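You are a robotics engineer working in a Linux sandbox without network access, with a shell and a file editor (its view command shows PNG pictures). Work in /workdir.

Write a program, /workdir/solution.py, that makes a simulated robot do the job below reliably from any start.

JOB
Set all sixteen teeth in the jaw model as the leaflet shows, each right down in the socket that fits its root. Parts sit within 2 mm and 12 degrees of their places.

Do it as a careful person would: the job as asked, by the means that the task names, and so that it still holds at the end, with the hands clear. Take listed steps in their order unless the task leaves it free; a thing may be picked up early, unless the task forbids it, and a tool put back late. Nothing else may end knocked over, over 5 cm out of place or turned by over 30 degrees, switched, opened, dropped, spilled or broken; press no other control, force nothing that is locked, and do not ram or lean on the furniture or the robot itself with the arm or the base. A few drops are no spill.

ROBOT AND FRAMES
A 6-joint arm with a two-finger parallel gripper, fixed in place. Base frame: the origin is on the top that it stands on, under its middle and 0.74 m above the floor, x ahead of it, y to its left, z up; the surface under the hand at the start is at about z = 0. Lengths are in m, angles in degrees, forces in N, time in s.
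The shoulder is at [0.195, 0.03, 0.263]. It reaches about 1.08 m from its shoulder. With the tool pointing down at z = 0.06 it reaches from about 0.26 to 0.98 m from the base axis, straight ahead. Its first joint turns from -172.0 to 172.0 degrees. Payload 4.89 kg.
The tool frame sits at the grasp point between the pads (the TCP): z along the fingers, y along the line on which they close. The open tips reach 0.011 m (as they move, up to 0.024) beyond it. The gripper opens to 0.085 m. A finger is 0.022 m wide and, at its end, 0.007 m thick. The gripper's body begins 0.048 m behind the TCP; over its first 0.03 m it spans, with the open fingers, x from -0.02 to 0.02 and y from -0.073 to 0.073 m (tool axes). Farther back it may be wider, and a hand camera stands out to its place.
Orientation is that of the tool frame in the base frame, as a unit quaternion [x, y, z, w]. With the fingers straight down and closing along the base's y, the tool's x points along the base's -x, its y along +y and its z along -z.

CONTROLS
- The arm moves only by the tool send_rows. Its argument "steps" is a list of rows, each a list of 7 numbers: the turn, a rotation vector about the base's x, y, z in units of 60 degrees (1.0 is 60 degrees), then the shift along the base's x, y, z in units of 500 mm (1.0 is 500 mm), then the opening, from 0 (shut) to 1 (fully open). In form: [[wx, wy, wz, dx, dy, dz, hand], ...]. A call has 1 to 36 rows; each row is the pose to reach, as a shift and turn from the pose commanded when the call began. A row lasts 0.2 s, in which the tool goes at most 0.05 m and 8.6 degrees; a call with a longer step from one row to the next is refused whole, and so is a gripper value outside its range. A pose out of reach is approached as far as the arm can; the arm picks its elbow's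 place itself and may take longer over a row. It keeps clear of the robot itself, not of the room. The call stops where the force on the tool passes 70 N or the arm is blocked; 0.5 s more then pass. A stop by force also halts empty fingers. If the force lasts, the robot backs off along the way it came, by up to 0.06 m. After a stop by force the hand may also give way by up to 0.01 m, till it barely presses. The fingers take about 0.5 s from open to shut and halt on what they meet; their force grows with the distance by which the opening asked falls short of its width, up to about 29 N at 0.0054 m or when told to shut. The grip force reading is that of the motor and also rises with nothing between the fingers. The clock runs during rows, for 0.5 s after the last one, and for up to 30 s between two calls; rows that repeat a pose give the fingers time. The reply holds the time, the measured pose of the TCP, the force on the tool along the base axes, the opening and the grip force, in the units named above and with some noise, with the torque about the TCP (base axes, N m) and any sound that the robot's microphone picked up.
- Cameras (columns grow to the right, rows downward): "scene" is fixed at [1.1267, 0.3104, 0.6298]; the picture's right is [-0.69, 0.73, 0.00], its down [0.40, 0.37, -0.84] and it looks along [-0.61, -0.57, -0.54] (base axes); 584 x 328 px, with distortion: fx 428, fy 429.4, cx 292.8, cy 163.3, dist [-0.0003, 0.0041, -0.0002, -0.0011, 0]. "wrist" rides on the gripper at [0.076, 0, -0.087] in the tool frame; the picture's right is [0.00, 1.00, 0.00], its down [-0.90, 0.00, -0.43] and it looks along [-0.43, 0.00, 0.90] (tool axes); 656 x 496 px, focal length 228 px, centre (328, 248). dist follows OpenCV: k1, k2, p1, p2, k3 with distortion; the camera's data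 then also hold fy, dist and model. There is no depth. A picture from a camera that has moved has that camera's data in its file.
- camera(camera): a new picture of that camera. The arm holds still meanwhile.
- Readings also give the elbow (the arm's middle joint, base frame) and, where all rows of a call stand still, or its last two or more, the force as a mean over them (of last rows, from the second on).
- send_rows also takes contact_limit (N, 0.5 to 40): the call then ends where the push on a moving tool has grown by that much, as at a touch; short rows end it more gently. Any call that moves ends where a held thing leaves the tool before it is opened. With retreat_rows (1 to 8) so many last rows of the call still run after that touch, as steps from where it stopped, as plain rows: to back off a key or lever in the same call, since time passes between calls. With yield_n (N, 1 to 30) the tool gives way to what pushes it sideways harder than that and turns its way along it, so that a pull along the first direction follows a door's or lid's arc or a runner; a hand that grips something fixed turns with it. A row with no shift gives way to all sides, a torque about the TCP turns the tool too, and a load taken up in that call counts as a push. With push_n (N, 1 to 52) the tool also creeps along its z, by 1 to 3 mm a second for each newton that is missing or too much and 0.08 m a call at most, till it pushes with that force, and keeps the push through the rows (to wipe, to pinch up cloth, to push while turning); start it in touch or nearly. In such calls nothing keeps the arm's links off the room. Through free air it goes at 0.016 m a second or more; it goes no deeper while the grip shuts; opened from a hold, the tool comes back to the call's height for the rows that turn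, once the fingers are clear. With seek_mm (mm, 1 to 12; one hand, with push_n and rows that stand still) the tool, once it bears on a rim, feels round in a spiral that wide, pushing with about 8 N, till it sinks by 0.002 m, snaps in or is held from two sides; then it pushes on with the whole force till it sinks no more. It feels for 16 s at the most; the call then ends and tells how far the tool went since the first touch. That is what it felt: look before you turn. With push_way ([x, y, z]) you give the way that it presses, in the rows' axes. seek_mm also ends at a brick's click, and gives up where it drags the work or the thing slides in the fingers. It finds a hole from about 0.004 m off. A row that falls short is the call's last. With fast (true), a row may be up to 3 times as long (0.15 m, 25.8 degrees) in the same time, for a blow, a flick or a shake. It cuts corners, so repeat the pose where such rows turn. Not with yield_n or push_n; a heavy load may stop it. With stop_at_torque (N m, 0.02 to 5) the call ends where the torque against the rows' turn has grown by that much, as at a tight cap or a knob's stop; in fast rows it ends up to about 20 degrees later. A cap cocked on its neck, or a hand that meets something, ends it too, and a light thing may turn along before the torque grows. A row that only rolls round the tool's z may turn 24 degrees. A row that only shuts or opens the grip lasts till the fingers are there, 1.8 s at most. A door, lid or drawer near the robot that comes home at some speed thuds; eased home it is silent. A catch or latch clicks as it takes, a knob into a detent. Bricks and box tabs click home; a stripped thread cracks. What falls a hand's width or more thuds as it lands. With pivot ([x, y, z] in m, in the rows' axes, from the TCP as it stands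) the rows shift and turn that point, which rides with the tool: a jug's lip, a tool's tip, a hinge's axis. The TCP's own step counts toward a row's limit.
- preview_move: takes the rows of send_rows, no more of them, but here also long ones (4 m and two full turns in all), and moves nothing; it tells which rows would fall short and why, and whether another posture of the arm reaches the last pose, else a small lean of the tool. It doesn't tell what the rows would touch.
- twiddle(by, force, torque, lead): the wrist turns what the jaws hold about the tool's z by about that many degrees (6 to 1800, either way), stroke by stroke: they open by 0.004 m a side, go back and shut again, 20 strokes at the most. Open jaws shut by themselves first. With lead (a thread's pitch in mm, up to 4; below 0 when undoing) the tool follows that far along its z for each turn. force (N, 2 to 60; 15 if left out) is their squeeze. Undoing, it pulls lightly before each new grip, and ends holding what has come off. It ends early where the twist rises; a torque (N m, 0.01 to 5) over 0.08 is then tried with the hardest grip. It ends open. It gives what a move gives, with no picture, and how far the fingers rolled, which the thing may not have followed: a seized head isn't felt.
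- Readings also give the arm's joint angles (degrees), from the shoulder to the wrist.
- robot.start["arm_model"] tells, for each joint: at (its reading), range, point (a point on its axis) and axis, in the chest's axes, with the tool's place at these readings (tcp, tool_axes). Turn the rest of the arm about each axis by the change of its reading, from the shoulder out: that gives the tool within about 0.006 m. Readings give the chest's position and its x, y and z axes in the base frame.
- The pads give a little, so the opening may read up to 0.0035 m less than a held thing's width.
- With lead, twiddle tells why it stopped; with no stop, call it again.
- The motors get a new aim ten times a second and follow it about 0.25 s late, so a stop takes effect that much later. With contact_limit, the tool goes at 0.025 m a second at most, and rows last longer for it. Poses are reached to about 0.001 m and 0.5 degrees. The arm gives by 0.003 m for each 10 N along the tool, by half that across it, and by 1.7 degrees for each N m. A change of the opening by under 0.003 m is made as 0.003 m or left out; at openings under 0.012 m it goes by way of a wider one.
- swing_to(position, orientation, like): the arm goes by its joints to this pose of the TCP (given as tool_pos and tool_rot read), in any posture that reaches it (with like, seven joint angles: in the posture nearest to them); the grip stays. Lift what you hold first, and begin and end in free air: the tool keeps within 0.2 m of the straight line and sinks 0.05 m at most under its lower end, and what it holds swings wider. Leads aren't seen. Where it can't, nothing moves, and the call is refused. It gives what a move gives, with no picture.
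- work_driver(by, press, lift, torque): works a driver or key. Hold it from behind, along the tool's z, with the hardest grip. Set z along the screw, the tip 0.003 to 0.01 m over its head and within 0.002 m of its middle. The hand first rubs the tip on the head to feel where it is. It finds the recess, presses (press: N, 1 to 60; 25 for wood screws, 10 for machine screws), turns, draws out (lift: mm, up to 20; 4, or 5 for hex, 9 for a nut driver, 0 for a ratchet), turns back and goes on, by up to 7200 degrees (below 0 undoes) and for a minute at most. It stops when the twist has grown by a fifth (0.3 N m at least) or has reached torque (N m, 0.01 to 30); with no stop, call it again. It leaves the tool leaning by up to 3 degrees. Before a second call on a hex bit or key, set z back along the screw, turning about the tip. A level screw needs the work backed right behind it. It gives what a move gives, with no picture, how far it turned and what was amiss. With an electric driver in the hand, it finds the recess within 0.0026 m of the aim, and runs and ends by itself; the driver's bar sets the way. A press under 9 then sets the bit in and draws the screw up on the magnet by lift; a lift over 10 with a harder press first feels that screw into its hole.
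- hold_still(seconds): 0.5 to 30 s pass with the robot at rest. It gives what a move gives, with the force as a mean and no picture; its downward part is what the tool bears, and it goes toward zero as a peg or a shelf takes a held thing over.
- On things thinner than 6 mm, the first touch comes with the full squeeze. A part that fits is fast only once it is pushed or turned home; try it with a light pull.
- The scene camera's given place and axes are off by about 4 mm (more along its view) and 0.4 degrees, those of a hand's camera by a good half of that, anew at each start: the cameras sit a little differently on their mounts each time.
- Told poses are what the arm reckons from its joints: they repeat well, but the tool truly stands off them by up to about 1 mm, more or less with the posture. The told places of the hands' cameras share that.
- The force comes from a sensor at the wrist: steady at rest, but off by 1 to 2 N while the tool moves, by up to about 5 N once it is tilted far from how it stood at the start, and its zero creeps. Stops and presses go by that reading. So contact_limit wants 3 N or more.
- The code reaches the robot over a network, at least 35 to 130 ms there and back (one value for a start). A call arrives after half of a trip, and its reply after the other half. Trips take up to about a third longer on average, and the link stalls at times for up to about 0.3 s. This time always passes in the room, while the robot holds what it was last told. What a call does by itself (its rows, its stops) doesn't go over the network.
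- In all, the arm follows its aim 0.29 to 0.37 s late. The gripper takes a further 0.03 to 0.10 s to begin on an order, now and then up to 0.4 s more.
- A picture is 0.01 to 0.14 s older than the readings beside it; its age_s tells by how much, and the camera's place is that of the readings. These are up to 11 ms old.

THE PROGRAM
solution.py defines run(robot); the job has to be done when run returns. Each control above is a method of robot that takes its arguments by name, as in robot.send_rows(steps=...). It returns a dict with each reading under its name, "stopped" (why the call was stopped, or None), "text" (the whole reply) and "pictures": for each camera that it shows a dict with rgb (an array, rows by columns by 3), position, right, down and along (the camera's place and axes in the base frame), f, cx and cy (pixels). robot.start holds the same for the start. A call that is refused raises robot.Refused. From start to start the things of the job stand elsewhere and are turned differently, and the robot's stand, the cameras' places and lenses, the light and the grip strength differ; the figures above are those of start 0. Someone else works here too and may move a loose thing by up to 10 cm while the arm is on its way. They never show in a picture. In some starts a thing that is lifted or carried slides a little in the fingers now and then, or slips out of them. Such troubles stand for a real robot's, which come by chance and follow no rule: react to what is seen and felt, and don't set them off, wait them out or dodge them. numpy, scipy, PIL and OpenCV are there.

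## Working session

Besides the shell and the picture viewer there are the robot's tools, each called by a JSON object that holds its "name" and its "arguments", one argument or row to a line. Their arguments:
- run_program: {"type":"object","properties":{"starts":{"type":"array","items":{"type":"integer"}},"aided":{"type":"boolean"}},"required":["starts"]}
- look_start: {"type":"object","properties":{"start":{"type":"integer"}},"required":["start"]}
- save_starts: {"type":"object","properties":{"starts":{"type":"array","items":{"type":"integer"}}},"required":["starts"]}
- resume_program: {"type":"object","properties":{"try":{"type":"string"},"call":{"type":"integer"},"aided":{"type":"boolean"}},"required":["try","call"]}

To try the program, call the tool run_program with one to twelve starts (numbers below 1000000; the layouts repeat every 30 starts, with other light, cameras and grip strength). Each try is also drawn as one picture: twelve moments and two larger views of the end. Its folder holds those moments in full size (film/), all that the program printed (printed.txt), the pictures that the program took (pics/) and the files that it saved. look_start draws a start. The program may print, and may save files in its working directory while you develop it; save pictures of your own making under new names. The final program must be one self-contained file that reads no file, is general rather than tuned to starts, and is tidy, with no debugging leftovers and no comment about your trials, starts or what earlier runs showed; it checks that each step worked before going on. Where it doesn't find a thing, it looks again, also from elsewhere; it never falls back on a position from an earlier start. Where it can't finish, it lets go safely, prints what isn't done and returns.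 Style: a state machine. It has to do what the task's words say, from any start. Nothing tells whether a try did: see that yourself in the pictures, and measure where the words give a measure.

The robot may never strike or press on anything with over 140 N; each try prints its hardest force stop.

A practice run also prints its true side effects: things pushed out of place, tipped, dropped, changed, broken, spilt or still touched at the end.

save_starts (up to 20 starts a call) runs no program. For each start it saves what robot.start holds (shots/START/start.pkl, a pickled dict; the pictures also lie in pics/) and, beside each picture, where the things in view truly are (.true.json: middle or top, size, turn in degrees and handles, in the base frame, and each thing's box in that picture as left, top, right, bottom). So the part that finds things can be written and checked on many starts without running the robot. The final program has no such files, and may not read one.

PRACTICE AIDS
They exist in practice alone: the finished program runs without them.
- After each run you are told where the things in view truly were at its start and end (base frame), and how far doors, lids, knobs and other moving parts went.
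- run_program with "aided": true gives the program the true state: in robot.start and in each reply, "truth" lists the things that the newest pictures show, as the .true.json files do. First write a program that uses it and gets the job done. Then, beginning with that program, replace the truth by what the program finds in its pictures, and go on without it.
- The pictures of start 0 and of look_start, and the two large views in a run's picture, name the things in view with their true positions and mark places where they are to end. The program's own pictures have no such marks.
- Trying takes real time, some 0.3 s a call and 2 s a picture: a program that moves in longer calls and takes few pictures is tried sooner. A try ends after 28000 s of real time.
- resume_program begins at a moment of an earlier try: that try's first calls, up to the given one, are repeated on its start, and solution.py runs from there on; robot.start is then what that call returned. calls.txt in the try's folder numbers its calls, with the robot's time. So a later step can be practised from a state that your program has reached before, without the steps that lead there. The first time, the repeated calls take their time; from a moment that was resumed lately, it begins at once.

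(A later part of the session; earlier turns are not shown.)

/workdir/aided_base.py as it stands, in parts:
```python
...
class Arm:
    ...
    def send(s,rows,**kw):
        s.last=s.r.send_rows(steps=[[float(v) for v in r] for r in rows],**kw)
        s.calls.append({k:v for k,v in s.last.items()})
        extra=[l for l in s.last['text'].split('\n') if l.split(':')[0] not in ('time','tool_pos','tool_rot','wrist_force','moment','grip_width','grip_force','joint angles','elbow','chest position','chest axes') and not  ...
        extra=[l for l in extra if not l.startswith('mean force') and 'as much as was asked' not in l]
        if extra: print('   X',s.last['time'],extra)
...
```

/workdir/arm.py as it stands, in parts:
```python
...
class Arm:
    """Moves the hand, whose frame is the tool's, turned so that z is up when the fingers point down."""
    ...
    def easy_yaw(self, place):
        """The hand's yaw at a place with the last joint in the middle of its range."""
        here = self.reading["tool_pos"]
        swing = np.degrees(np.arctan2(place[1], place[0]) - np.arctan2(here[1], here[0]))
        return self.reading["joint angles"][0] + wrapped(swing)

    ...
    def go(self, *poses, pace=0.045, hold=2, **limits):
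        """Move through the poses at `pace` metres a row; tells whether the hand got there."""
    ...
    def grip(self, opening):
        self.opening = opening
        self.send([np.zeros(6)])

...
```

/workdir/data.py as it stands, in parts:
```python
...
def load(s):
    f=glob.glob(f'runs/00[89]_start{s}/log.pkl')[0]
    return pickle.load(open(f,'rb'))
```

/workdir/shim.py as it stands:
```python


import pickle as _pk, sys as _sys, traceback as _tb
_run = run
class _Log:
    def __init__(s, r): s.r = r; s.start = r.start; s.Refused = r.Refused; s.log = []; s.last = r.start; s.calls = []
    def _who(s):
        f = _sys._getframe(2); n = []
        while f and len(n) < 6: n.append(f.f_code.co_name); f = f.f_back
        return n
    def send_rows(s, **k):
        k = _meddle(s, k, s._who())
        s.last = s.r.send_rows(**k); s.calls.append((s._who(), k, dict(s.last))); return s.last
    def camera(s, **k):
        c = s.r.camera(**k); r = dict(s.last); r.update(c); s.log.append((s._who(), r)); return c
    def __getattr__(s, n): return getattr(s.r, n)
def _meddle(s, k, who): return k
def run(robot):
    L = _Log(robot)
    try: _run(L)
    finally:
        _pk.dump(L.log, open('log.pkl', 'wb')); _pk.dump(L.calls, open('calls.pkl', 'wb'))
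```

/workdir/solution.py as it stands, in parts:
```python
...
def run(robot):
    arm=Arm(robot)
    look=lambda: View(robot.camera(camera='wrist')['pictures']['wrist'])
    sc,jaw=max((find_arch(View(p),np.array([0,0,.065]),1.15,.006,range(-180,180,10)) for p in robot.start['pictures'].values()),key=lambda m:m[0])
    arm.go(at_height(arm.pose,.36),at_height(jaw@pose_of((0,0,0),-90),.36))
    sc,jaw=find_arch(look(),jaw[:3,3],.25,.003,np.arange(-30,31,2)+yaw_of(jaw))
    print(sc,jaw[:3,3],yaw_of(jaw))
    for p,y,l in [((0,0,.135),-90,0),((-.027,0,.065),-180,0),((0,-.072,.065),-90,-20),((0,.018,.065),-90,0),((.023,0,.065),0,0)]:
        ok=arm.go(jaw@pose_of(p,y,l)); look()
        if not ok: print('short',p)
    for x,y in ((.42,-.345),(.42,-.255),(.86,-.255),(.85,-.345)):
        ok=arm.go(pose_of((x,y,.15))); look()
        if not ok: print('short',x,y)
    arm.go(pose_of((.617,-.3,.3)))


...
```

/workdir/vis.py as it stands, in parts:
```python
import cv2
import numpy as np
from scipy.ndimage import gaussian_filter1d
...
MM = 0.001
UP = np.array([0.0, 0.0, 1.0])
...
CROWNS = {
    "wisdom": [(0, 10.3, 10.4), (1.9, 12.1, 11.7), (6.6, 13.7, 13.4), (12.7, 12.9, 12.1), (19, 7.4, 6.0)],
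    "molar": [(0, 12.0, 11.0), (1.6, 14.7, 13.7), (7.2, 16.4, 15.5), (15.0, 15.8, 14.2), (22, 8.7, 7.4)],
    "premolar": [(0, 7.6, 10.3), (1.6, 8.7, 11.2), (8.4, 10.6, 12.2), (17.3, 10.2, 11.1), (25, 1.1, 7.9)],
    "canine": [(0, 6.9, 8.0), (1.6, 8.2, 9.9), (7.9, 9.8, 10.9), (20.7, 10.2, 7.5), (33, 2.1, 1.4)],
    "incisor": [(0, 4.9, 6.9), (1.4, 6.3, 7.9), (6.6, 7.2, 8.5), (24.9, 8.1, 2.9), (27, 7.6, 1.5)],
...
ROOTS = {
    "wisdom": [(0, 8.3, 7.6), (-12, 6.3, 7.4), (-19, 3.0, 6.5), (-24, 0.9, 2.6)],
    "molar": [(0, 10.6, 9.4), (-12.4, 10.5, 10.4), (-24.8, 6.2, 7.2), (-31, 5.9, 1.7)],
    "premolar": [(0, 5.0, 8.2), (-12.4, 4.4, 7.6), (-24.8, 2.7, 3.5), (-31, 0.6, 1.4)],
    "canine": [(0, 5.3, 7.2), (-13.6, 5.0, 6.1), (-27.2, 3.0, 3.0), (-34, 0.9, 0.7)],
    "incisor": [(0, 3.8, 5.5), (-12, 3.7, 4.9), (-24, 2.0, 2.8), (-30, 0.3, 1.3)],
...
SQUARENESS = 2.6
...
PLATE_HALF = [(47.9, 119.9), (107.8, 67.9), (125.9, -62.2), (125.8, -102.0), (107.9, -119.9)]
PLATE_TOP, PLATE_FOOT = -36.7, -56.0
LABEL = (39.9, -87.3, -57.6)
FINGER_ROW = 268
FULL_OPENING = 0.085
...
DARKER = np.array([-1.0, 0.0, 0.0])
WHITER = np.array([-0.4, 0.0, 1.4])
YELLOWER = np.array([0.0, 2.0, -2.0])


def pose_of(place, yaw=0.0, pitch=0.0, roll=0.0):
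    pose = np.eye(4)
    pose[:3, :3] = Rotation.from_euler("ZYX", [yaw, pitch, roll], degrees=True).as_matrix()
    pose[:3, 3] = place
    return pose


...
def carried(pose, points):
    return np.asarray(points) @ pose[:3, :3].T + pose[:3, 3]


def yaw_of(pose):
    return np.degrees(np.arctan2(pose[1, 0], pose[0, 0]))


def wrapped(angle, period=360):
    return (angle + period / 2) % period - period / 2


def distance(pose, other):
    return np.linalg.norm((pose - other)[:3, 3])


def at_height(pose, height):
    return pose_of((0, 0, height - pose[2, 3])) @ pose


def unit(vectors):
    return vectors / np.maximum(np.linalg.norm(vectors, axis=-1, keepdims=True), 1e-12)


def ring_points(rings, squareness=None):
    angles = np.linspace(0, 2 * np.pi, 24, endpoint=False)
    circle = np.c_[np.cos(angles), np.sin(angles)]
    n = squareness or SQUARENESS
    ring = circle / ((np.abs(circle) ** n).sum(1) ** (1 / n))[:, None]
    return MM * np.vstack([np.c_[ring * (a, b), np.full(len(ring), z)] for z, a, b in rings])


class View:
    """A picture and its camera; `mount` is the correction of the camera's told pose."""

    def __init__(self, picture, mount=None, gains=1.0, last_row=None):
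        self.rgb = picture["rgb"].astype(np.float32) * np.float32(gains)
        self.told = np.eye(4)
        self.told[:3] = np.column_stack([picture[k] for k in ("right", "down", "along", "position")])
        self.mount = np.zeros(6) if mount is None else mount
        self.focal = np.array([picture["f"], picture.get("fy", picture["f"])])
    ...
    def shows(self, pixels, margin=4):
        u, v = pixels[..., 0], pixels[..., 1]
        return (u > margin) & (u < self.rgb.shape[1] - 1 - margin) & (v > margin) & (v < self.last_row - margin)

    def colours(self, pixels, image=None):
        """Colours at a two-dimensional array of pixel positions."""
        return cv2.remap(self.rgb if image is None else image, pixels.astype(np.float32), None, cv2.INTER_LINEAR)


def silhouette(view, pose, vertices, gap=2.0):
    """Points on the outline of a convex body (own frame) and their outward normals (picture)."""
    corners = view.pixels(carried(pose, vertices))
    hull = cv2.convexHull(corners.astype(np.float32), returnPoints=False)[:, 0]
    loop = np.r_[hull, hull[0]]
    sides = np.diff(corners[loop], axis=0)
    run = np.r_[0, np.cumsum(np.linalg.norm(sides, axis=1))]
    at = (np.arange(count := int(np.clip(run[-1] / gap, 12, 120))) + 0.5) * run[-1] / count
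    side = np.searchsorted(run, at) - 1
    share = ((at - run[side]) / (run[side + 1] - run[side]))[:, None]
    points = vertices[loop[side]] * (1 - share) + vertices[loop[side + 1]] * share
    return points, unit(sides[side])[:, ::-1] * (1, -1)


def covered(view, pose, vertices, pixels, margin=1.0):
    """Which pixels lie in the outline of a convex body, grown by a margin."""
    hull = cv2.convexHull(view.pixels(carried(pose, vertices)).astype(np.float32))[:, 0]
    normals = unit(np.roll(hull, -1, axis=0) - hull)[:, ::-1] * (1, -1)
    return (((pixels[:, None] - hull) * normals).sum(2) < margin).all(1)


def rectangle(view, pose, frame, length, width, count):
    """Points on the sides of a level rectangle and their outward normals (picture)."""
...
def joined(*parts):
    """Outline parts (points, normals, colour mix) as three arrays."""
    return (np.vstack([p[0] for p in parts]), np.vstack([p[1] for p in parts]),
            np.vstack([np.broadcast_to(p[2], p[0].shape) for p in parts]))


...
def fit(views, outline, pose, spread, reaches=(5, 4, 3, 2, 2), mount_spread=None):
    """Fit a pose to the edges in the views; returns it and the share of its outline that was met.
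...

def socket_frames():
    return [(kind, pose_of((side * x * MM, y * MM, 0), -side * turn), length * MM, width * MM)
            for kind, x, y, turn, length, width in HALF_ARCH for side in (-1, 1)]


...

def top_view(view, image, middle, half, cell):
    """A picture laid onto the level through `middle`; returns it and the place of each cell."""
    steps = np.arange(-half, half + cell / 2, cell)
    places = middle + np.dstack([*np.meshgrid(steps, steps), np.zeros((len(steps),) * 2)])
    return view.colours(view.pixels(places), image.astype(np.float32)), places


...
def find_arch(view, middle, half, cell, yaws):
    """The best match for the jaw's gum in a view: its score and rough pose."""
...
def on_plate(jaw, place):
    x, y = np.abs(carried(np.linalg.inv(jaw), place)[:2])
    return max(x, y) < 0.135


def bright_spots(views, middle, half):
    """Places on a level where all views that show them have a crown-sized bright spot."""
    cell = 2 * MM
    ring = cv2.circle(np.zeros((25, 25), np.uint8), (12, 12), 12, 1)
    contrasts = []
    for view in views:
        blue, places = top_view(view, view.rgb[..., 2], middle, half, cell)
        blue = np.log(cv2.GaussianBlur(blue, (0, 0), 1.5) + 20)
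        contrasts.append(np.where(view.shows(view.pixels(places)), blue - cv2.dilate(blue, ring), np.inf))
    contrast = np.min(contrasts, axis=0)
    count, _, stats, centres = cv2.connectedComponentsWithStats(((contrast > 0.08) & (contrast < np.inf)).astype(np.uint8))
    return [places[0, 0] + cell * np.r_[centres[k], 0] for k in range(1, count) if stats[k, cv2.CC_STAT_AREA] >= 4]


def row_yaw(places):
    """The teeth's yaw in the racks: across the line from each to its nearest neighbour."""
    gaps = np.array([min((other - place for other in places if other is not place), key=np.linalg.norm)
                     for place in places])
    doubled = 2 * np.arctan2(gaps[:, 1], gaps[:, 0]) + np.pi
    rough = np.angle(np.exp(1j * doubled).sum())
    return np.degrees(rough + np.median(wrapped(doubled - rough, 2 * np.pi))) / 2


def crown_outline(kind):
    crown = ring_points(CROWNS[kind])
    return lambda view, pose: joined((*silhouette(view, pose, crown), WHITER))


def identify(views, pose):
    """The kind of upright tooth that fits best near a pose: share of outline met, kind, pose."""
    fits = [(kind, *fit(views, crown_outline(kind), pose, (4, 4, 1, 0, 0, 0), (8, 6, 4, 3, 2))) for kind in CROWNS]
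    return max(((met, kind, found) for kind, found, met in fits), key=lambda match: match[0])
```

View /workdir/v/a.png

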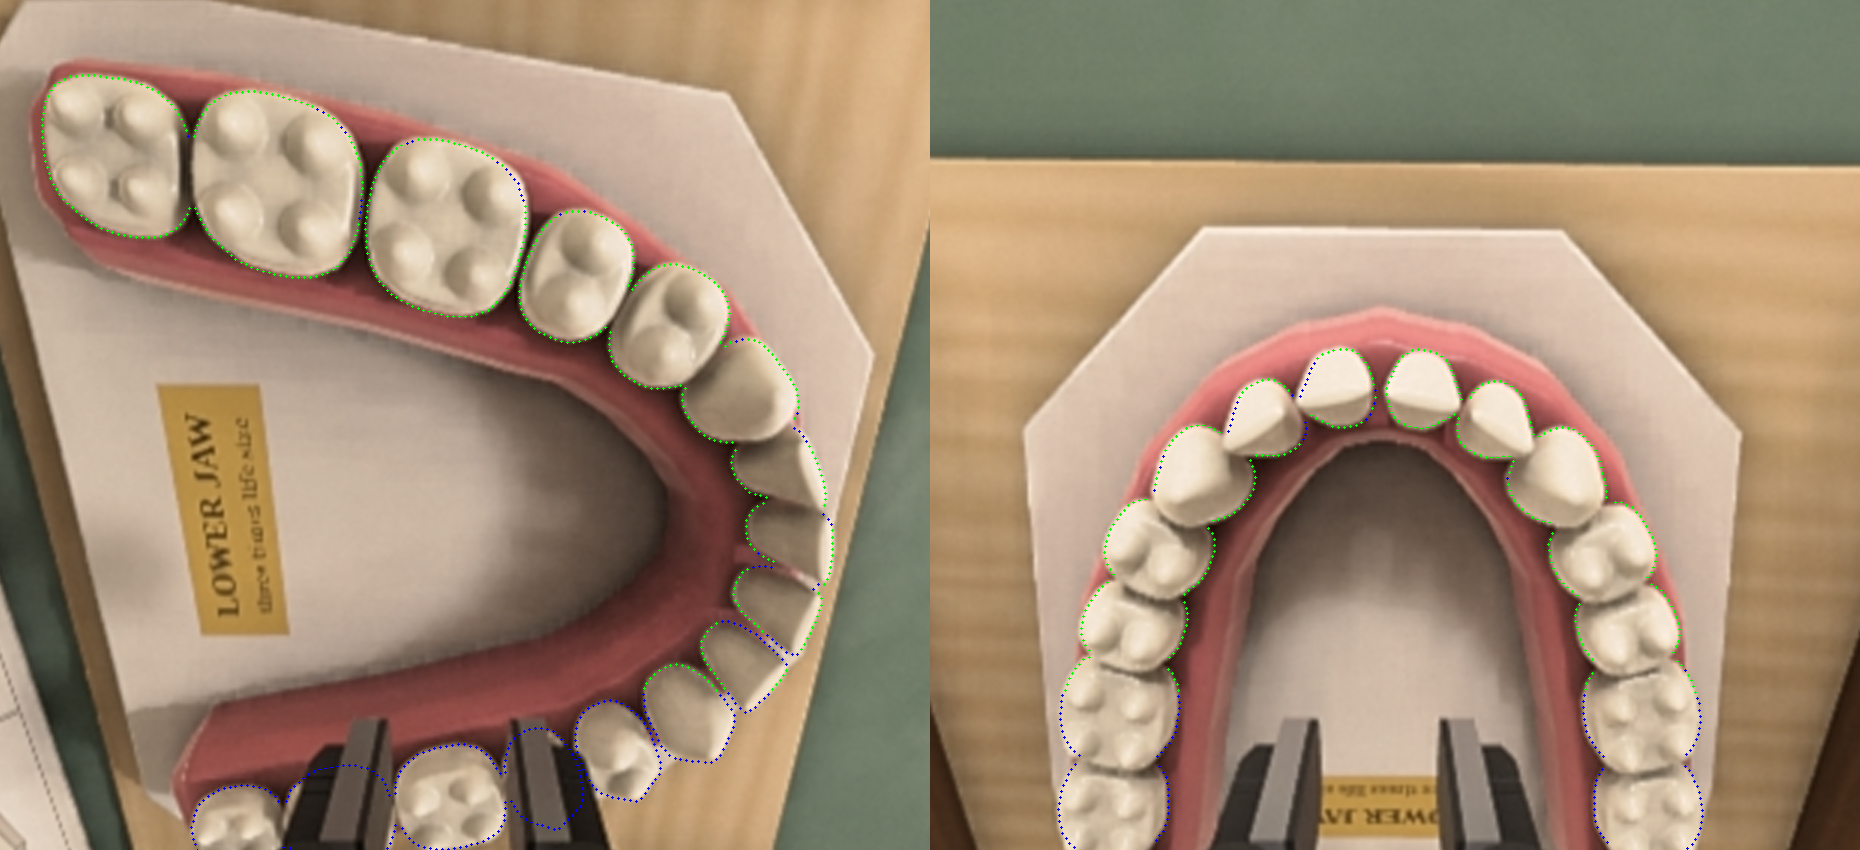

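```bash
cd /workdir && python3 - <<'EOF'
s=open('vis.py').read()
a=s.index('def socket_frames'); b=s.index('def top_view')
s=s[:a]+'''def crown_outline(kind, mix=WHITER, neighbours=()):
    """The outline of a crown, less what its neighbours (kind, pose) cover."""
    def outline(view, pose):
        points, normals = silhouette(view, pose, CROWN_POINTS[kind])
        pixels = view.pixels(carried(pose, points))
        free = np.ones(len(points), bool)
        for other, place in neighbours:
            free &= ~covered(view, place, CROWN_POINTS[other], pixels, 1.5)
        return joined((points[free], normals[free], mix))
    return outline


def seated_outline(jaw, index, seated):
    socket = SOCKETS[index]
    near = [SOCKETS[k] for k in seated if 0 < distance(SOCKETS[k].frame, socket.frame) < 0.04]
    return crown_outline(socket.kind, GREENER, [(other.kind, jaw @ other.frame) for other in near])


def held_outline(kind):
    """What the hand's camera sees of a held tooth: the root, the neck and the crown's top."""
    def outline(view, pose):
        root, root_normals = silhouette(view, pose, ROOT_POINTS[kind])
        crown, crown_normals = silhouette(view, pose, CROWN_POINTS[kind])
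        bare = ~covered(view, pose, CROWN_POINTS[kind], view.pixels(carried(pose, root)), 1.5)
        neck = covered(view, pose, ROOT_POINTS[kind], view.pixels(carried(pose, crown)), -1.0)
        top = ~neck & (crown_normals[:, 1] > 0.45)
        return joined((root[bare], root_normals[bare], YELLOWER), (crown[neck], crown_normals[neck], -YELLOWER),
                      (crown[top], crown_normals[top], ANY_EDGE))
    return outline


def jaw_outline(seated):
    """The jaw's plate and label, its empty sockets and the crowns in the others."""
    def outline(view, pose):
        half, near, far = np.multiply(LABEL, MM)
        label = pose_of((0, (near + far) / 2, PLATE_TOP * MM))
        parts = [(*rectangle(view, pose, label, 2 * half, far - near, 10), YELLOWER),
                 (*silhouette(view, pose, PLATE_POINTS, 4.0), -YELLOWER)]
        for index, socket in enumerate(SOCKETS):
            if index in seated:
                points, normals, _ = seated_outline(pose, index, seated)(view, pose @ socket.frame)
                parts.append((carried(socket.frame, points[::3]), normals[::3], GREENER))
            else:
                parts.append((*rectangle(view, pose, socket.frame, socket.length, socket.width, 4), DARKER))
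        return joined(*parts)
    return outline


'''+s[b:]
a=s.index('def bright_spots'); b=s.index('def row_yaw')
s=s[:a]+'''def bright_spots(view, middle, half):
    """Places on a level where the view has a crown-sized bright spot."""
    cell = 2 * MM
    blue, places = top_view(view, view.rgb[..., 2], middle, half, cell)
    blue = np.log(cv2.GaussianBlur(blue, (0, 0), 1.5) + 20)
    ring = cv2.circle(np.zeros((25, 25), np.uint8), (12, 12), 12, 1)
    bright = (blue - cv2.dilate(blue, ring) > 0.08) & view.shows(view.pixels(places))
    count, _, stats, centres = cv2.connectedComponentsWithStats(bright.astype(np.uint8))
    return [places[0, 0] + cell * np.r_[centres[k], 0] for k in range(1, count) if stats[k, cv2.CC_STAT_AREA] >= 4]


'''+s[b:]
a=s.index('def crown_outline(kind):'); b=s.index('def identify')
s=s[:a]+s[b:]
s=s.replace('''YELLOWER = np.array([0.0, 2.0, -2.0])
''','''YELLOWER = np.array([0.0, 2.0, -2.0])
GREENER = np.array([-0.6, 1.6, 0.0])
ANY_EDGE = np.zeros(3)
''')
s=s.replace('''def ring_points(rings, squareness=None):''','''def ring_points(rings):''').replace('''    n = squareness or SQUARENESS
    ring = circle / ((np.abs(circle) ** n).sum(1) ** (1 / n))[:, None]''','''    ring = circle / ((np.abs(circle) ** SQUARENESS).sum(1) ** (1 / SQUARENESS))[:, None]''')
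s=s.replace('''class View:''','''Socket = namedtuple("Socket", "kind frame length width")
SOCKETS = [Socket(kind, pose_of((side * x * MM, y * MM, 0), -side * turn), length * MM, width * MM)
           for kind, x, y, turn, length, width in HALF_ARCH for side in (-1, 1)]
CROWN_POINTS = {kind: ring_points(rings) for kind, rings in CROWNS.items()}
ROOT_POINTS = {kind: ring_points(rings) for kind, rings in ROOTS.items()}
PLATE_POINTS = MM * np.array([(side * x, y, z) for x, y in PLATE_HALF for side in (-1, 1)
                              for z in (PLATE_TOP, PLATE_FOOT)])


class View:''')
s=s.replace('import cv2\n','from collections import Counter, namedtuple\nfrom dataclasses import dataclass\n\nimport cv2\n',1)
s=s.replace('''def unit(vectors):''','''def raised(pose, rise):
    return pose_of((0, 0, rise)) @ pose


def facing(pose, yaw):
    """The pose, or the same turned half round its z, whichever is nearer to a yaw."""
    return pose if abs(wrapped(yaw_of(pose) - yaw)) <= 90 else pose @ pose_of((0, 0, 0), 180)


def unit(vectors):''').replace('''def at_height(pose, height):
    return pose_of((0, 0, height - pose[2, 3])) @ pose


def raised(pose, rise):
    return pose_of((0, 0, rise)) @ pose
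''','''def raised(pose, rise):
    return pose_of((0, 0, rise)) @ pose


def at_height(pose, height):
    return raised(pose, height - pose[2, 3])
''')
s=s.replace("run = np.r_[0, np.cumsum(np.linalg.norm(sides, axis=1))]","run = np.r_[0, np.cumsum(np.linalg.norm(sides, axis=1) + 1e-6)]")
s=s.replace('''    def colours(self, pixels, image=None):''','''    def colours(self, pixels, image=None):''')
open('vis.py','w').write(s)
EOF
cat > job.py <<'EOF'


GUM_HEIGHT = 0.065
RACK_DROP = 0.020
HIGH = 0.36
CARRY = 0.105
HOVER = 0.043
UPRIGHT_REACH = 0.865
FINGER_LENGTH = 0.024
PATIENCE = 6
GRIP_WIDTHS = {"wisdom": 0.0265, "molar": 0.0305, "premolar": 0.0243, "canine": 0.0218, "incisor": 0.0169}
JAW_VIEWS = [pose_of((0, 0, 0.135), -90), pose_of((-0.027, 0, 0.075), -180), pose_of((0, -0.072, 0.075), -90, -20),
             pose_of((0, 0.018, 0.075), -90), pose_of((0.023, 0, 0.075), 0)]


@dataclass(eq=False)
class Hole:
    """A place where a tooth stands or stood; the pose is that of its neck."""
    kind: str
    pose: np.ndarray
    full: bool = True


class Job:
    """The state machine: each state is a method that returns the next one."""

    def __init__(self, robot):
        self.robot = robot
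        self.arm = Arm(robot)
        self.shoulder = np.array(robot.start["arm_model"]["joints"][0]["point"][:2]) if 0 else np.array([.06, 0])
        self.mount = np.zeros(6)
        self.jaw = None
        self.jaw_met = None
        self.holes = []
        self.seated = set()
        self.doubted = []
        self.setbacks = Counter()
        self.index = 0
        self.hole = None
        self.in_hand = None
        self.inspections = 0

    def run(self):
        state = self.find_jaw
        while state:
            try:
                state = state()
            except Slipped:
                state = self.search

    # Helpers

    @property
    def kind(self):
        return SOCKETS[self.index].kind

    @property
    def seat(self):
        return self.jaw @ SOCKETS[self.index].frame

    def setback(self, what):
        self.setbacks[self.index] += 1
        print(f"socket {self.index + 1} ({self.kind}): {what}")

    def look(self, last_row=FINGER_ROW):
        return View(self.robot.camera(camera="wrist")["pictures"]["wrist"], self.mount, last_row=last_row)

    def travel(self, pose, height=None):
        """Go to a pose by way of a safe height."""
        height = max(height or self.jaw[2, 3] + CARRY, pose[2, 3])
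        return self.arm.go(at_height(self.arm.pose, max(height, self.arm.pose[2, 3])), at_height(pose, height), pose)

    def look_from(self, pose, height=None):
        outward = pose[:2, 3] - self.shoulder
        excess = max(np.linalg.norm(outward) - UPRIGHT_REACH + 0.3 * max(pose[2, 3] - 0.15, 0), 0)
        self.travel(pose_of((*(-excess * unit(outward)), 0)) @ pose, height)
        return self.look()

    def look_round_jaw(self):
        views = []
        for spot in JAW_VIEWS:
            self.arm.go(self.jaw @ spot)
            views.append(self.look())
        return views

    def handy(self, pose):
        return facing(pose, self.arm.easy_yaw(pose[:3, 3]))

    def grasp_for(self, tooth):
        """The hand's pose that takes an upright tooth across its width; it leans out to far ones."""
        lean = 12 if np.linalg.norm(tooth[:2, 3] - self.shoulder) > UPRIGHT_REACH + 0.01 else 0
        return tooth @ pose_of((0, 0, 0.010 if lean else 0.009), 0, -lean) @ pose_of((0, 0, 0.018))

    def sight_jaw(self, guess):
        """Look down on a guess of the jaw's pose, and take over the pose that is seen there."""
        view = self.look_from(at_height(guess @ pose_of((0, 0, 0), -90), HIGH), HIGH)
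        _, rough = find_arch(view, guess[:3, 3], 0.25, 4 * MM, range(-180, 180, 4))
        seeds = [guess] + [rough @ pose_of((0, y, 0), yaw) for y in (-6 * MM, 0, 6 * MM) for yaw in (-6, 0, 6)]
        jaw, met = max((fit([view], jaw_outline(self.seated), seed, (8, 8, 0, 0, 0, 4), (5, 4, 3, 2))
                        for seed in seeds), key=lambda match: match[1])
        DBG('sight', met)
        if met > 0.5:
            self.jaw = jaw
        return met > 0.5

    def jaw_guesses(self):
        if self.jaw is not None:
            yield self.jaw
        level = GUM_HEIGHT * UP
        for bearing in (None, 0, -40, -80, -40, 0, 40, 80):
            if bearing is None:
                view = View(self.robot.camera(camera="scene")["pictures"]["scene"])
            else:
                view = self.look_from(pose_of((0, 0, 0), bearing) @ pose_of((0.55, 0, HIGH)), HIGH)
            score, guess = find_arch(view, level, 1.1, 6 * MM, range(-180, 180, 10))
            if score > 0.25:
                yield guess

    def measure_held(self, view):
        """Correct the tooth's pose in the hand where it has slid."""
        hand = self.arm.pose
        tooth, met = fit([view], held_outline(self.kind), hand @ self.in_hand, (1.5, 0.7, 1.5, 3, 4, 0),
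                         (8, 6, 4, 3, 2, 2))
        tip = (0, 0, ROOTS[self.kind][-1][0] * MM)
        shift = np.linalg.norm(carried(tooth, tip) - carried(hand @ self.in_hand, tip))
        DBG('held', met, shift * 1000)
        if met > 0.45 and 1.2 * MM < shift < 12 * MM:
            self.in_hand = np.linalg.inv(hand) @ tooth

    def lower_into(self, hole):
        """Lower the held tooth into a hole till it bears; returns how high its neck then stands."""
        home = hole @ np.linalg.inv(self.in_hand)
        self.arm.go(raised(home, HOVER - 4 * MM))
        self.arm.go(raised(home, -8 * MM), pace=5 * MM, hold=1, contact_limit=4)
        DBG('lower', (self.arm.pose - home)[:3, 3] * 1000)
        return (self.arm.pose - home)[2, 3] if self.arm.reading["stopped"] else np.inf

    def let_go(self):
        self.arm.holding = False
        self.arm.grip(self.arm.width + 6 * MM)

    # States

    def find_jaw(self):
        if any(self.sight_jaw(guess) for guess in self.jaw_guesses()):
            return self.survey_jaw
        print("the jaw model was not found")
        return self.finish

    def survey_jaw(self):
        """Fit the jaw to views from all round; the first time, the camera's mount as well."""
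        first = self.jaw_met is None
        self.jaw, self.jaw_met = fit(self.look_round_jaw(), jaw_outline(self.seated), self.jaw,
                                     (20, 20, 20 * first, 0, 0, 5), (10, 8, 6, 5, 4, 3, 2, 2),
                                     (3, 3, 4, 0.3, 0.3, 0.3) if first else None)
        DBG('jaw', self.jaw_met, self.jaw[:3, 3] * 1000, yaw_of(self.jaw))
        return self.choose

    def find_teeth(self):
        """Spot the standing teeth from high up, then tell their kinds from near by, rack by rack."""
        aside = 0.08 * (0, 1, -1)[self.setbacks[self.index] % 3]
        view = self.look_from(at_height(self.jaw @ pose_of((aside, 0, 0), -90), HIGH))
        top = self.jaw[2, 3] - RACK_DROP
        spots = [spot for spot in bright_spots(view, np.r_[self.jaw[:2, 3], top + 0.012], 0.45)
                 if not on_plate(self.jaw, spot)]
        if len(spots) > 4 and not self.holes:
            self.rack_yaw = row_yaw(spots)
        while spots:
            near = [np.linalg.norm(spot - spots[0]) < 0.23 for spot in spots]
            group = [spot for spot, is_near in zip(spots, near) if is_near]
            spots = [spot for spot, is_near in zip(spots, near) if not is_near]
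            middle = self.handy(pose_of((*np.mean(group, axis=0)[:2], top), self.rack_yaw))
            views = [self.look_from(middle @ pose_of((0.04, y, 0.115))) for y in (-0.04, 0.04)]
            for spot in group:
                met, kind, pose = identify(views, pose_of((*spot[:2], top), self.rack_yaw))
                DBG('tooth', met, kind, pose[:3, 3] * 1000, self.rack_yaw)
                if met > 0.5:
                    self.holes = [hole for hole in self.holes if distance(hole.pose, pose) > 0.02]
                    self.holes.append(Hole(kind, at_height(pose, top)))
        if not any(hole.full and hole.kind == self.kind for hole in self.holes):
            self.setback("no such tooth was seen")
        return self.choose

    def choose(self):
        """Take the next socket in the leaflet's order and the nearest tooth for it."""
        if self.arm.holding:
            return self.carry
        waiting = [k for k in range(len(SOCKETS)) if k not in self.seated and self.setbacks[k] < PATIENCE]
        if not waiting:
            return self.inspect
        self.index = waiting[0]
        holes = [hole for hole in self.holes if hole.full and hole.kind == self.kind]
        if not holes:
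            return self.find_teeth
        self.hole = min(holes, key=lambda hole: distance(hole.pose, self.seat))
        return self.pick

    def pick(self):
        arm, hole = self.arm, self.hole
        arm.opening = GRIP_WIDTHS[hole.kind] + 16 * MM
        self.travel(raised(self.grasp_for(self.handy(hole.pose)), HOVER))
        tooth, met = fit([self.look()], crown_outline(hole.kind), self.handy(hole.pose), (1.5, 1.5, 0, 0, 0, 0),
                         (6, 4, 3, 2))
        DBG('pick', self.index, met, (tooth - hole.pose)[:2, 3] * 1000)
        hole.full = False
        grasp = self.grasp_for(tooth)
        if met < 0.4 or not arm.go(grasp, pace=0.01, contact_limit=8):
            self.setback("the tooth is not where it was seen")
            return self.find_teeth
        arm.grip(0)
        kind = min(GRIP_WIDTHS, key=lambda other: abs(GRIP_WIDTHS[other] - arm.width))
        DBG('grip', arm.width * 1000)
        if kind != hole.kind or arm.width < 12 * MM:
            hole.kind, hole.full = kind, arm.width > 12 * MM
            arm.grip(GRIP_WIDTHS[kind] + 16 * MM)
            self.setback("the grip has the wrong width")
            return self.choose
        hole.pose = tooth
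        self.in_hand = np.linalg.inv(grasp) @ tooth
        arm.holding = True
        arm.go(raised(grasp, 0.038), pace=0.015, hold=0)
        return self.carry

    def carry(self):
        """Bring the tooth over its socket, and see that the jaw is still there."""
        self.travel(raised(self.handy(self.seat) @ np.linalg.inv(self.in_hand), HOVER))
        return self.aim

    def aim(self):
        view = self.look()
        jaw, met = fit([view], jaw_outline(self.seated), self.jaw, (2, 2, 0, 0, 0, 1), (6, 4, 3, 2))
        DBG('aim', met, (jaw - self.jaw)[:2, 3] * 1000)
        if met < 0.5 * self.jaw_met and not self.setbacks[self.index]:
            self.setback("the jaw is not where it was seen")
            return self.find_jaw
        if met >= 0.5 * self.jaw_met:
            self.jaw = jaw
        view.last_row = view.rgb.shape[0]
        self.measure_held(view)
        return self.insert

    def insert(self):
        seat = facing(self.seat, yaw_of(self.arm.pose))
        gap = self.lower_into(seat)
        if gap > 12 * MM:
            self.arm.go(raised(seat @ np.linalg.inv(self.in_hand), HOVER), pace=0.015)
            self.setback("the root did not go in")
            return self.find_jaw if self.setbacks[self.index] < PATIENCE else self.put_back
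        self.let_go()
        self.seated.add(self.index)
        return self.press if gap > 2.5 * MM or self.index % 3 == 0 else self.choose

    def press(self):
        """Press a crown home with the shut fingertips, which also tells how high it stands."""
        home = raised(self.handy(self.seat), CROWNS[self.kind][-1][0] * MM + FINGER_LENGTH)
        self.travel(raised(home, 0.025), self.jaw[2, 3] + 0.08)
        self.arm.grip(0)
        self.arm.go(raised(home, -6 * MM), pace=4 * MM, hold=1, contact_limit=6)
        DBG('press', self.kind, (self.arm.pose - home)[:3, 3] * 1000, self.arm.reading['wrist_force'])
        self.arm.go(raised(home, 0.025), hold=0)
        return self.choose

    def put_back(self):
        return self.finish

    def search(self):
        DBG('SLIPPED', self.index, self.arm.pose[:3, 3] * 1000, self.arm.reading['stopped'])
        print('SLIPPED', self.index)
        self.arm.opening = FULL_OPENING
        self.look_from(at_height(self.jaw @ pose_of((0, 0, 0), -90), HIGH))
        self.setbacks[self.index] = PATIENCE
        return self.choose

    def inspect(self):
        self.arm.opening = FULL_OPENING
        self.travel(self.jaw @ JAW_VIEWS[0])
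        views = self.look_round_jaw()
        for index in sorted(self.seated):
            tooth, met = fit(views, seated_outline(self.jaw, index, self.seated), self.jaw @ SOCKETS[index].frame,
                             (0.5, 0.5, 4, 0, 0, 0), (6, 4, 3, 2))
            DBG('inspect', index, met, (tooth - self.jaw)[2, 3] * 1000)
        self.look_from(at_height(self.jaw @ pose_of((0, 0, 0), -90), HIGH))
        return self.finish

    def finish(self):
        self.arm.go(at_height(self.arm.pose, HIGH))
        missing = [f"{k + 1} ({SOCKETS[k].kind})" for k in range(len(SOCKETS)) if k not in self.seated]
        print("not done: sockets " + ", ".join(missing) if missing else "all sixteen teeth are set")


def run(robot):
    Job(robot).run()
EOF
cat >> shim.py <<'EOF'
def DBG(*a):
    with open('dbg.txt', 'a') as f:
        print(*[np.round(x, 2) if isinstance(x, (float, np.floating, np.ndarray)) else x for x in a], file=f)
EOF
cat vis.py arm.py job.py shim.py > solution.py; python3 -c "
import solution,pickle
st=pickle.load(open('shots/18/start.pkl','rb')); print(st['arm_model'])"
```

```text
{'at': [-2.77, 3.81, 0.0, 99.26, 103.06, 90.06, -2.72], 'range': [[-170.0, 170.0], [-95.0, 112.0], [0.0, 0.0], [2.0, 164.0], [-66.0, 273.0], [-170.0, 170.0], [-175.0, 175.0]], 'point': [[0.06, 0.0, 0.0], [0.0667, 0.1378, 0.0], [0.0667, 0.1378, 0.0], [0.0886, 0.0056, 0.4241], [0.47, -0.0128, 0.3354], [0.4761, 0.114, 0.3354], [0.5759, 0.1091, 0.2353]], 'axis': [[0.0, 0.0, 1.0], [0.0483, 0.9988, 0.0], [0.0, 0.0, 0.0], [0.0483, 0.9988, 0.0], [-0.0483, -0.9988, 0.0], [-0.9988, 0.0483, 0.0004], [-0.0004, -0.001, -1.0]], 'slides': [False, False, False, False, False, False, False], 'tcp': [0.5759, 0.109, 0.0933], 'tool_axes': [[-1.0, 0.0008, 0.0004], [0.0008, 1.0, -0.001], [-0.0004, -0.001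, -1.0]]}
```

{"name": "run_program", "arguments": {
  "starts": [18,14,2066,2062]
}}

```text
start 18: the program ran to its end; ended at 403 s after 224 calls; force stops 0; side effects: none; picture: runs/016_start18/film.png
truly, at the start (base frame, m): molar tooth middle [0.9, -0.201, 0.041], turned 180.0 degrees; incisor tooth middle [0.824, -0.201, 0.044], turned -180.0 degrees; premolar tooth middle [0.9, -0.267, 0.042], turned -180.0 degrees; wisdom tooth middle [0.824, -0.267, 0.043], turned -180.0 degrees; canine tooth middle [0.9, -0.333, 0.045], turned -180.0 degrees; molar tooth middle [0.824, -0.333, 0.041], turned -180.0 degrees; incisor tooth middle [0.9, -0.399, 0.044], turned -180.0 degrees; premolar tooth middle [0.824, -0.399, 0.042], turned -180.0 degrees; premolar tooth middle [0.41, -0.201, 0.042], turned 180.0 degrees; molar tooth middle [0.334, -0.201, 0.041], turned -180.0 degrees; wisdom tooth middle [0.41, -0.267, 0.043], turned 180.0 degrees; incisor tooth middle [0.334, -0.267, 0.044], turned -180.0 degrees; incisor tooth middle [0.41, -0.333, 0.044], turned 180.0 degrees; canine tooth middle [0.334, -0.333, 0.045], turned -180.0 degrees; molar tooth middle [0.41, -0.399, 0.041], turned -180.0 degrees; premolar tooth middle [0.334, -0.399, 0.042], turned 180.0 degrees
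truly, at the end (base frame, m): molar tooth middle [0.691, -0.301, 0.061], turned 104.0 degrees; incisor tooth middle [0.644, -0.221, 0.064], turned 149.0 degrees; premolar tooth middle [0.673, -0.252, 0.062], turned 120.0 degrees; wisdom tooth middle [0.703, -0.366, 0.063], turned 98.0 degrees; canine tooth middle [0.66, -0.234, 0.065], turned 133.0 degrees; molar tooth middle [0.698, -0.334, 0.061], turned 100.0 degrees; incisor tooth middle [0.627, -0.215, 0.064], turned 168.0 degrees; premolar tooth middle [0.682, -0.273, 0.062], turned 111.0 degrees; premolar tooth middle [0.553, -0.273, 0.062], turned 68.0 degrees; molar tooth middle [0.544, -0.3, 0.061], turned 75.0 degrees; wisdom tooth middle [0.531, -0.366, 0.063], turned 81.0 degrees; incisor tooth middle [0.608, -0.215, 0.064], turned -171.0 degrees; incisor tooth middle [0.591, -0.221, 0.064], turned -150.0 degrees; canine tooth middle [0.575, -0.234, 0.065], turned 46.0 degrees; molar tooth middle [0.537, -0.334, 0.061], turned 79.0 degrees; premolar tooth middle [0.563, -0.252, 0.062], turned 60.0 degrees
all sixteen teeth are set

start 14: the program ran to its end; ended at 415 s after 232 calls; force stops 0; side effects: none; picture: runs/016_start14/film.png
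truly, at the start (base frame, m): molar tooth middle [0.9, -0.201, 0.041], turned 180.0 degrees; incisor tooth middle [0.824, -0.201, 0.044], turned -180.0 degrees; premolar tooth middle [0.9, -0.267, 0.042], turned -180.0 degrees; wisdom tooth middle [0.824, -0.267, 0.043], turned -180.0 degrees; canine tooth middle [0.9, -0.333, 0.045], turned -180.0 degrees; molar tooth middle [0.824, -0.333, 0.041], turned -180.0 degrees; incisor tooth middle [0.9, -0.399, 0.044], turned -180.0 degrees; premolar tooth middle [0.824, -0.399, 0.042], turned -180.0 degrees; premolar tooth middle [0.41, -0.201, 0.042], turned 180.0 degrees; molar tooth middle [0.334, -0.201, 0.041], turned -180.0 degrees; wisdom tooth middle [0.41, -0.267, 0.043], turned 180.0 degrees; incisor tooth middle [0.334, -0.267, 0.044], turned -180.0 degrees; incisor tooth middle [0.41, -0.333, 0.044], turned 180.0 degrees; canine tooth middle [0.334, -0.333, 0.045], turned -180.0 degrees; molar tooth middle [0.41, -0.399, 0.041], turned -180.0 degrees; premolar tooth middle [0.334, -0.399, 0.042], turned 180.0 degrees
truly, at the end (base frame, m): molar tooth middle [0.691, -0.3, 0.061], turned 104.0 degrees; incisor tooth middle [0.644, -0.221, 0.064], turned 150.0 degrees; premolar tooth middle [0.673, -0.252, 0.062], turned 120.0 degrees; wisdom tooth middle [0.704, -0.366, 0.063], turned 98.0 degrees; canine tooth middle [0.66, -0.234, 0.065], turned 133.0 degrees; molar tooth middle [0.698, -0.335, 0.061], turned 101.0 degrees; incisor tooth middle [0.627, -0.215, 0.064], turned 169.0 degrees; premolar tooth middle [0.682, -0.273, 0.062], turned 111.0 degrees; premolar tooth middle [0.553, -0.273, 0.062], turned 69.0 degrees; molar tooth middle [0.543, -0.301, 0.061], turned 75.0 degrees; wisdom tooth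 middle [0.531, -0.366, 0.063], turned 82.0 degrees; incisor tooth middle [0.608, -0.215, 0.064], turned -169.0 degrees; incisor tooth middle [0.591, -0.221, 0.064], turned -150.0 degrees; canine tooth middle [0.575, -0.234, 0.065], turned 46.0 degrees; molar tooth middle [0.537, -0.334, 0.061], turned 79.0 degrees; premolar tooth middle [0.562, -0.252, 0.062], turned 60.0 degrees
all sixteen teeth are set

start 2066: the program ran to its end; ended at 400 s after 224 calls; force stops 0; side effects: none; picture: runs/016_start2066/film.png
truly, at the start (base frame, m): molar tooth middle [0.9, -0.201, 0.041], turned 180.0 degrees; incisor tooth middle [0.824, -0.201, 0.044], turned -180.0 degrees; premolar tooth middle [0.9, -0.267, 0.042], turned -180.0 degrees; wisdom tooth middle [0.824, -0.267, 0.043], turned -180.0 degrees; canine tooth middle [0.9, -0.333, 0.045], turned -180.0 degrees; molar tooth middle [0.824, -0.333, 0.041], turned -180.0 degrees; incisor tooth middle [0.9, -0.399, 0.044], turned -180.0 degrees; premolar tooth middle [0.824, -0.399, 0.042], turned -180.0 degrees; premolar tooth middle [0.41, -0.201, 0.042], turned 180.0 degrees; molar tooth middle [0.334, -0.201, 0.041], turned -180.0 degrees; wisdom tooth middle [0.41, -0.267, 0.043], turned 180.0 degrees; incisor tooth middle [0.334, -0.267, 0.044], turned -180.0 degrees; incisor tooth middle [0.41, -0.333, 0.044], turned 180.0 degrees; canine tooth middle [0.334, -0.333, 0.045], turned -180.0 degrees; molar tooth middle [0.41, -0.399, 0.041], turned -180.0 degrees; premolar tooth middle [0.334, -0.399, 0.042], turned 180.0 degrees
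truly, at the end (base frame, m): molar tooth middle [0.691, -0.3, 0.061], turned 104.0 degrees; incisor tooth middle [0.644, -0.221, 0.064], turned 150.0 degrees; premolar tooth middle [0.672, -0.252, 0.062], turned 120.0 degrees; wisdom tooth middle [0.703, -0.366, 0.063], turned 98.0 degrees; canine tooth middle [0.659, -0.234, 0.065], turned 133.0 degrees; molar tooth middle [0.698, -0.334, 0.061], turned 101.0 degrees; incisor tooth middle [0.626, -0.215, 0.064], turned 169.0 degrees; premolar tooth middle [0.682, -0.273, 0.062], turned 111.0 degrees; premolar tooth middle [0.553, -0.273, 0.062], turned 69.0 degrees; molar tooth middle [0.544, -0.301, 0.061], turned 75.0 degrees; wisdom tooth middle [0.531, -0.365, 0.063], turned 81.0 degrees; incisor tooth middle [0.608, -0.215, 0.064], turned -169.0 degrees; incisor tooth middle [0.591, -0.222, 0.064], turned -150.0 degrees; canine tooth middle [0.575, -0.234, 0.065], turned 46.0 degrees; molar tooth middle [0.537, -0.334, 0.061], turned 79.0 degrees; premolar tooth middle [0.562, -0.252, 0.062], turned 61.0 degrees
all sixteen teeth are set

start 2062: the program ran to its end; ended at 399 s after 224 calls; force stops 0; side effects: none; picture: runs/016_start2062/film.png
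truly, at the start (base frame, m): molar tooth middle [0.9, -0.201, 0.041], turned -180.0 degrees; incisor tooth middle [0.824, -0.201, 0.044], turned -180.0 degrees; premolar tooth middle [0.9, -0.267, 0.042], turned -180.0 degrees; wisdom tooth middle [0.824, -0.267, 0.043], turned -180.0 degrees; canine tooth middle [0.9, -0.333, 0.045], turned -180.0 degrees; molar tooth middle [0.824, -0.333, 0.041], turned -180.0 degrees; incisor tooth middle [0.9, -0.399, 0.044], turned -180.0 degrees; premolar tooth middle [0.824, -0.399, 0.042], turned -180.0 degrees; premolar tooth middle [0.41, -0.201, 0.042], turned -180.0 degrees; molar tooth middle [0.334, -0.201, 0.041], turned -180.0 degrees; wisdom tooth middle [0.41, -0.267, 0.043], turned -180.0 degrees; incisor tooth middle [0.334, -0.267, 0.044], turned -180.0 degrees; incisor tooth middle [0.41, -0.333, 0.044], turned -180.0 degrees; canine tooth middle [0.334, -0.333, 0.045], turned -180.0 degrees; molar tooth middle [0.41, -0.399, 0.041], turned -180.0 degrees; premolar tooth middle [0.334, -0.399, 0.042], turned -180.0 degrees
truly, at the end (base frame, m): molar tooth middle [0.691, -0.3, 0.061], turned 104.0 degrees; incisor tooth middle [0.644, -0.221, 0.064], turned 150.0 degrees; premolar tooth middle [0.673, -0.252, 0.062], turned 120.0 degrees; wisdom tooth middle [0.703, -0.366, 0.063], turned 98.0 degrees; canine tooth middle [0.659, -0.234, 0.065], turned 134.0 degrees; molar tooth middle [0.698, -0.334, 0.061], turned 100.0 degrees; incisor tooth middle [0.626, -0.215, 0.064], turned 169.0 degrees; premolar tooth middle [0.682, -0.272, 0.062], turned 111.0 degrees; premolar tooth middle [0.553, -0.273, 0.062], turned 68.0 degrees; molar tooth middle [0.544, -0.301, 0.061], turned 74.0 degrees; wisdom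 tooth middle [0.531, -0.366, 0.063], turned 81.0 degrees; incisor tooth middle [0.608, -0.215, 0.064], turned -169.0 degrees; incisor tooth middle [0.591, -0.221, 0.064], turned -150.0 degrees; canine tooth middle [0.575, -0.234, 0.065], turned 47.0 degrees; molar tooth middle [0.536, -0.334, 0.061], turned 78.0 degrees; premolar tooth middle [0.562, -0.252, 0.062], turned 60.0 degrees
all sixteen teeth are set
```

```bash
cd /workdir
cp solution.py v1_working.py; ls runs/016_start18 | head -20
cat > dbg.py <<'EOF'
import sys,glob,re,numpy as np
for d in sorted(glob.glob(f'runs/{sys.argv[1]}_start*')):
    try: L=[l.split(None,1) for l in open(d+'/dbg.txt')]
    except Exception: print(d,'no dbg'); continue
    g=lambda n:[[float(x) for x in re.findall(r'-?\d+\.?\d*(?:e-?\d+)?',l[1])] for l in L if l[0]==n]
    f=lambda a:' '.join(f'{x:.1f}' for x in a); c=lambda a:' '.join(f'{100*x:.0f}' for x in a)
    print(d,'sight',g('sight'),'jaw',g('jaw'),'tooth',min(t[0] for t in g('tooth')),len(g('tooth')),'pick',min(t[1] for t in g('pick')),np.abs(np.array(g('pick'))[:,2:]).max())
    if len(sys.argv)>2:
        print('  aim',c(t[0] for t in g('aim')),'| max',np.abs(np.array(g('aim'))[:,1:]).max()); print('  held',c(t[0] for t in g('held')),'|',f(t[1] for t in g('held')))
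        print('  grip',f(t[0] for t in g('grip'))); print('  lower',f(t[2] for t in g('lower'))); print('  press',[(l[1][:3],t[2],t[5]) for l,t in zip([l for l in L if l[0]=='press'],g('press'))])
        print('  insp',c(t[1] for t in g('inspect')),'|',f(t[2] for t in g('inspect')))
EOF
python3 dbg.py 016 v
```

```text
calls.pkl
calls.txt
dbg.txt
film
film.png
log.pkl
pics
printed.txt
solution.py
runs/016_start14 sight [[0.94]] jaw [[0.96, 617.14, -298.12, 65.55, -0.04]] tooth 0.95 16 pick 1.0 0.45
  aim 88 88 92 90 93 91 95 94 95 95 94 90 88 91 86 77 | max 0.54
  held 85 80 85 75 83 88 78 94 92 84 93 91 87 100 100 100 | 0.5 0.6 1.2 3.4 1.4 1.1 0.7 1.2 0.9 0.6 0.8 1.0 0.8 1.1 0.5 0.6
  grip 26.8 26.8 30.8 30.8 30.8 30.8 24.4 24.4 24.4 24.4 21.6 22.0 17.2 17.2 16.8 16.8
  lower 0.2 9.3 0.1 0.6 0.5 0.5 -0.3 0.5 0.3 -0.2 -0.3 -0.1 0.3 2.6 -0.2 0.2
  press [('wis', -0.55, 0.1), ('wis', -0.85, 1.1), ('mol', -0.85, 0.1), ('pre', -0.75, 1.1), ('pre', -0.75, 1.2), ('inc', -0.65, 1.2), ('inc', -0.75, 0.5), ('inc', -0.65, 0.8)]
  insp 95 86 94 94 93 94 96 88 98 95 100 100 91 93 88 88 | -0.2 0.2 0.2 0.5 0.2 0.5 0.0 0.1 -0.1 -0.2 -0.3 -0.4 0.0 -0.1 0.0 0.1
runs/016_start18 sight [[0.96]] jaw [[0.83, 617.13, -297.96, 65.08, -0.01]] tooth 0.8 16 pick 1.0 0.55
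  aim 71 70 77 75 71 61 70 63 60 68 70 79 80 73 75 69 | max 0.37
  held 31 29 47 58 39 50 23 24 16 46 49 67 94 73 90 73 | 2.2 0.9 3.2 1.8 2.0 1.2 1.2 0.7 0.8 0.2 2.3 0.2 0.5 1.0 0.9 0.5
  grip 26.9 26.3 30.5 30.0 30.0 30.8 24.4 24.4 24.4 24.4 22.1 21.6 16.8 16.8 16.8 16.8
  lower 2.9 -0.1 0.8 1.0 -0.4 0.8 0.0 -0.2 0.0 9.5 -1.2 -0.4 0.1 0.3 0.0 0.4
  press [('wis', -0.28, 1.1), ('mol', -0.18, 1.3), ('pre', -0.08, 0.8), ('pre', -0.28, 1.1), ('inc', -0.38, 1.1), ('inc', -0.18, 0.9)]
  insp 78 68 65 68 68 66 74 68 65 58 62 64 64 64 62 58 | 0.1 0.4 0.2 1.0 0.4 0.8 0.3 0.5 0.3 0.1 -0.5 -0.1 -0.2 -0.0 -0.1 -0.1
runs/016_start2062 sight [[0.97]] jaw [[0.98, 617.46, -297.64, 64.83, -0.04]] tooth 0.89 16 pick 1.0 0.67
  aim 90 87 92 87 91 91 94 91 94 90 93 89 86 87 87 76 | max 0.62
  held 68 69 85 82 84 80 86 88 94 91 80 93 90 94 94 90 | 1.1 2.5 2.3 2.0 1.6 1.8 1.2 1.0 0.7 0.6 1.2 1.2 0.5 1.2 1.7 1.1
  grip 27.0 26.2 30.8 30.8 30.4 30.8 24.3 24.3 24.3 24.3 22.0 21.7 16.7 16.7 17.1 16.7
  lower 0.1 1.8 1.7 1.3 0.4 0.7 -0.1 -0.0 -0.4 2.1 -0.2 -1.1 -0.1 0.1 -1.5 2.3
  press [('wis', 0.07, 1.5), ('mol', 0.27, 0.1), ('pre', 0.17, 0.2), ('pre', 0.17, 1.8), ('inc', 0.07, 1.3), ('inc', -0.03, 1.1)]
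  insp 91 87 89 91 91 93 86 88 96 100 98 86 88 75 80 79 | -0.2 0.6 0.3 1.0 0.3 0.9 0.0 0.1 0.1 -0.2 -0.1 -0.3 0.1 0.7 0.5 0.5
runs/016_start2066 sight [[1.0]] jaw [[0.98, 617.03, -298.15, 65.04, -0.08]] tooth 0.97 16 pick 0.95 0.35
  aim 87 87 90 87 91 93 95 93 93 93 94 86 89 90 85 77 | max 0.48
  held 75 82 81 79 81 85 90 94 87 86 91 90 97 97 100 100 | 0.8 0.4 1.2 0.9 1.3 0.7 0.7 0.9 1.1 0.2 0.3 1.2 0.6 0.7 0.5 0.5
  grip 26.9 26.9 30.9 30.3 30.9 30.9 24.5 24.5 24.5 24.5 22.1 21.8 16.7 17.3 16.7 16.7
  lower 0.1 -0.0 0.4 -0.3 0.5 0.2 0.4 0.7 0.2 -0.1 -0.3 0.1 0.3 -0.3 -0.0 -0.2
  press [('wis', 0.16, 1.0), ('mol', 0.36, 0.8), ('pre', 0.16, 1.6), ('pre', 0.26, 2.5), ('inc', 0.06, 2.1), ('inc', 0.06, 1.8)]
  insp 89 91 95 95 90 95 93 96 99 100 99 98 90 92 93 85 | -0.7 -0.1 -0.2 0.4 -0.1 0.3 -0.1 0.1 -0.4 -0.6 -0.6 -0.8 -0.3 -0.6 -0.2 -0.1
```

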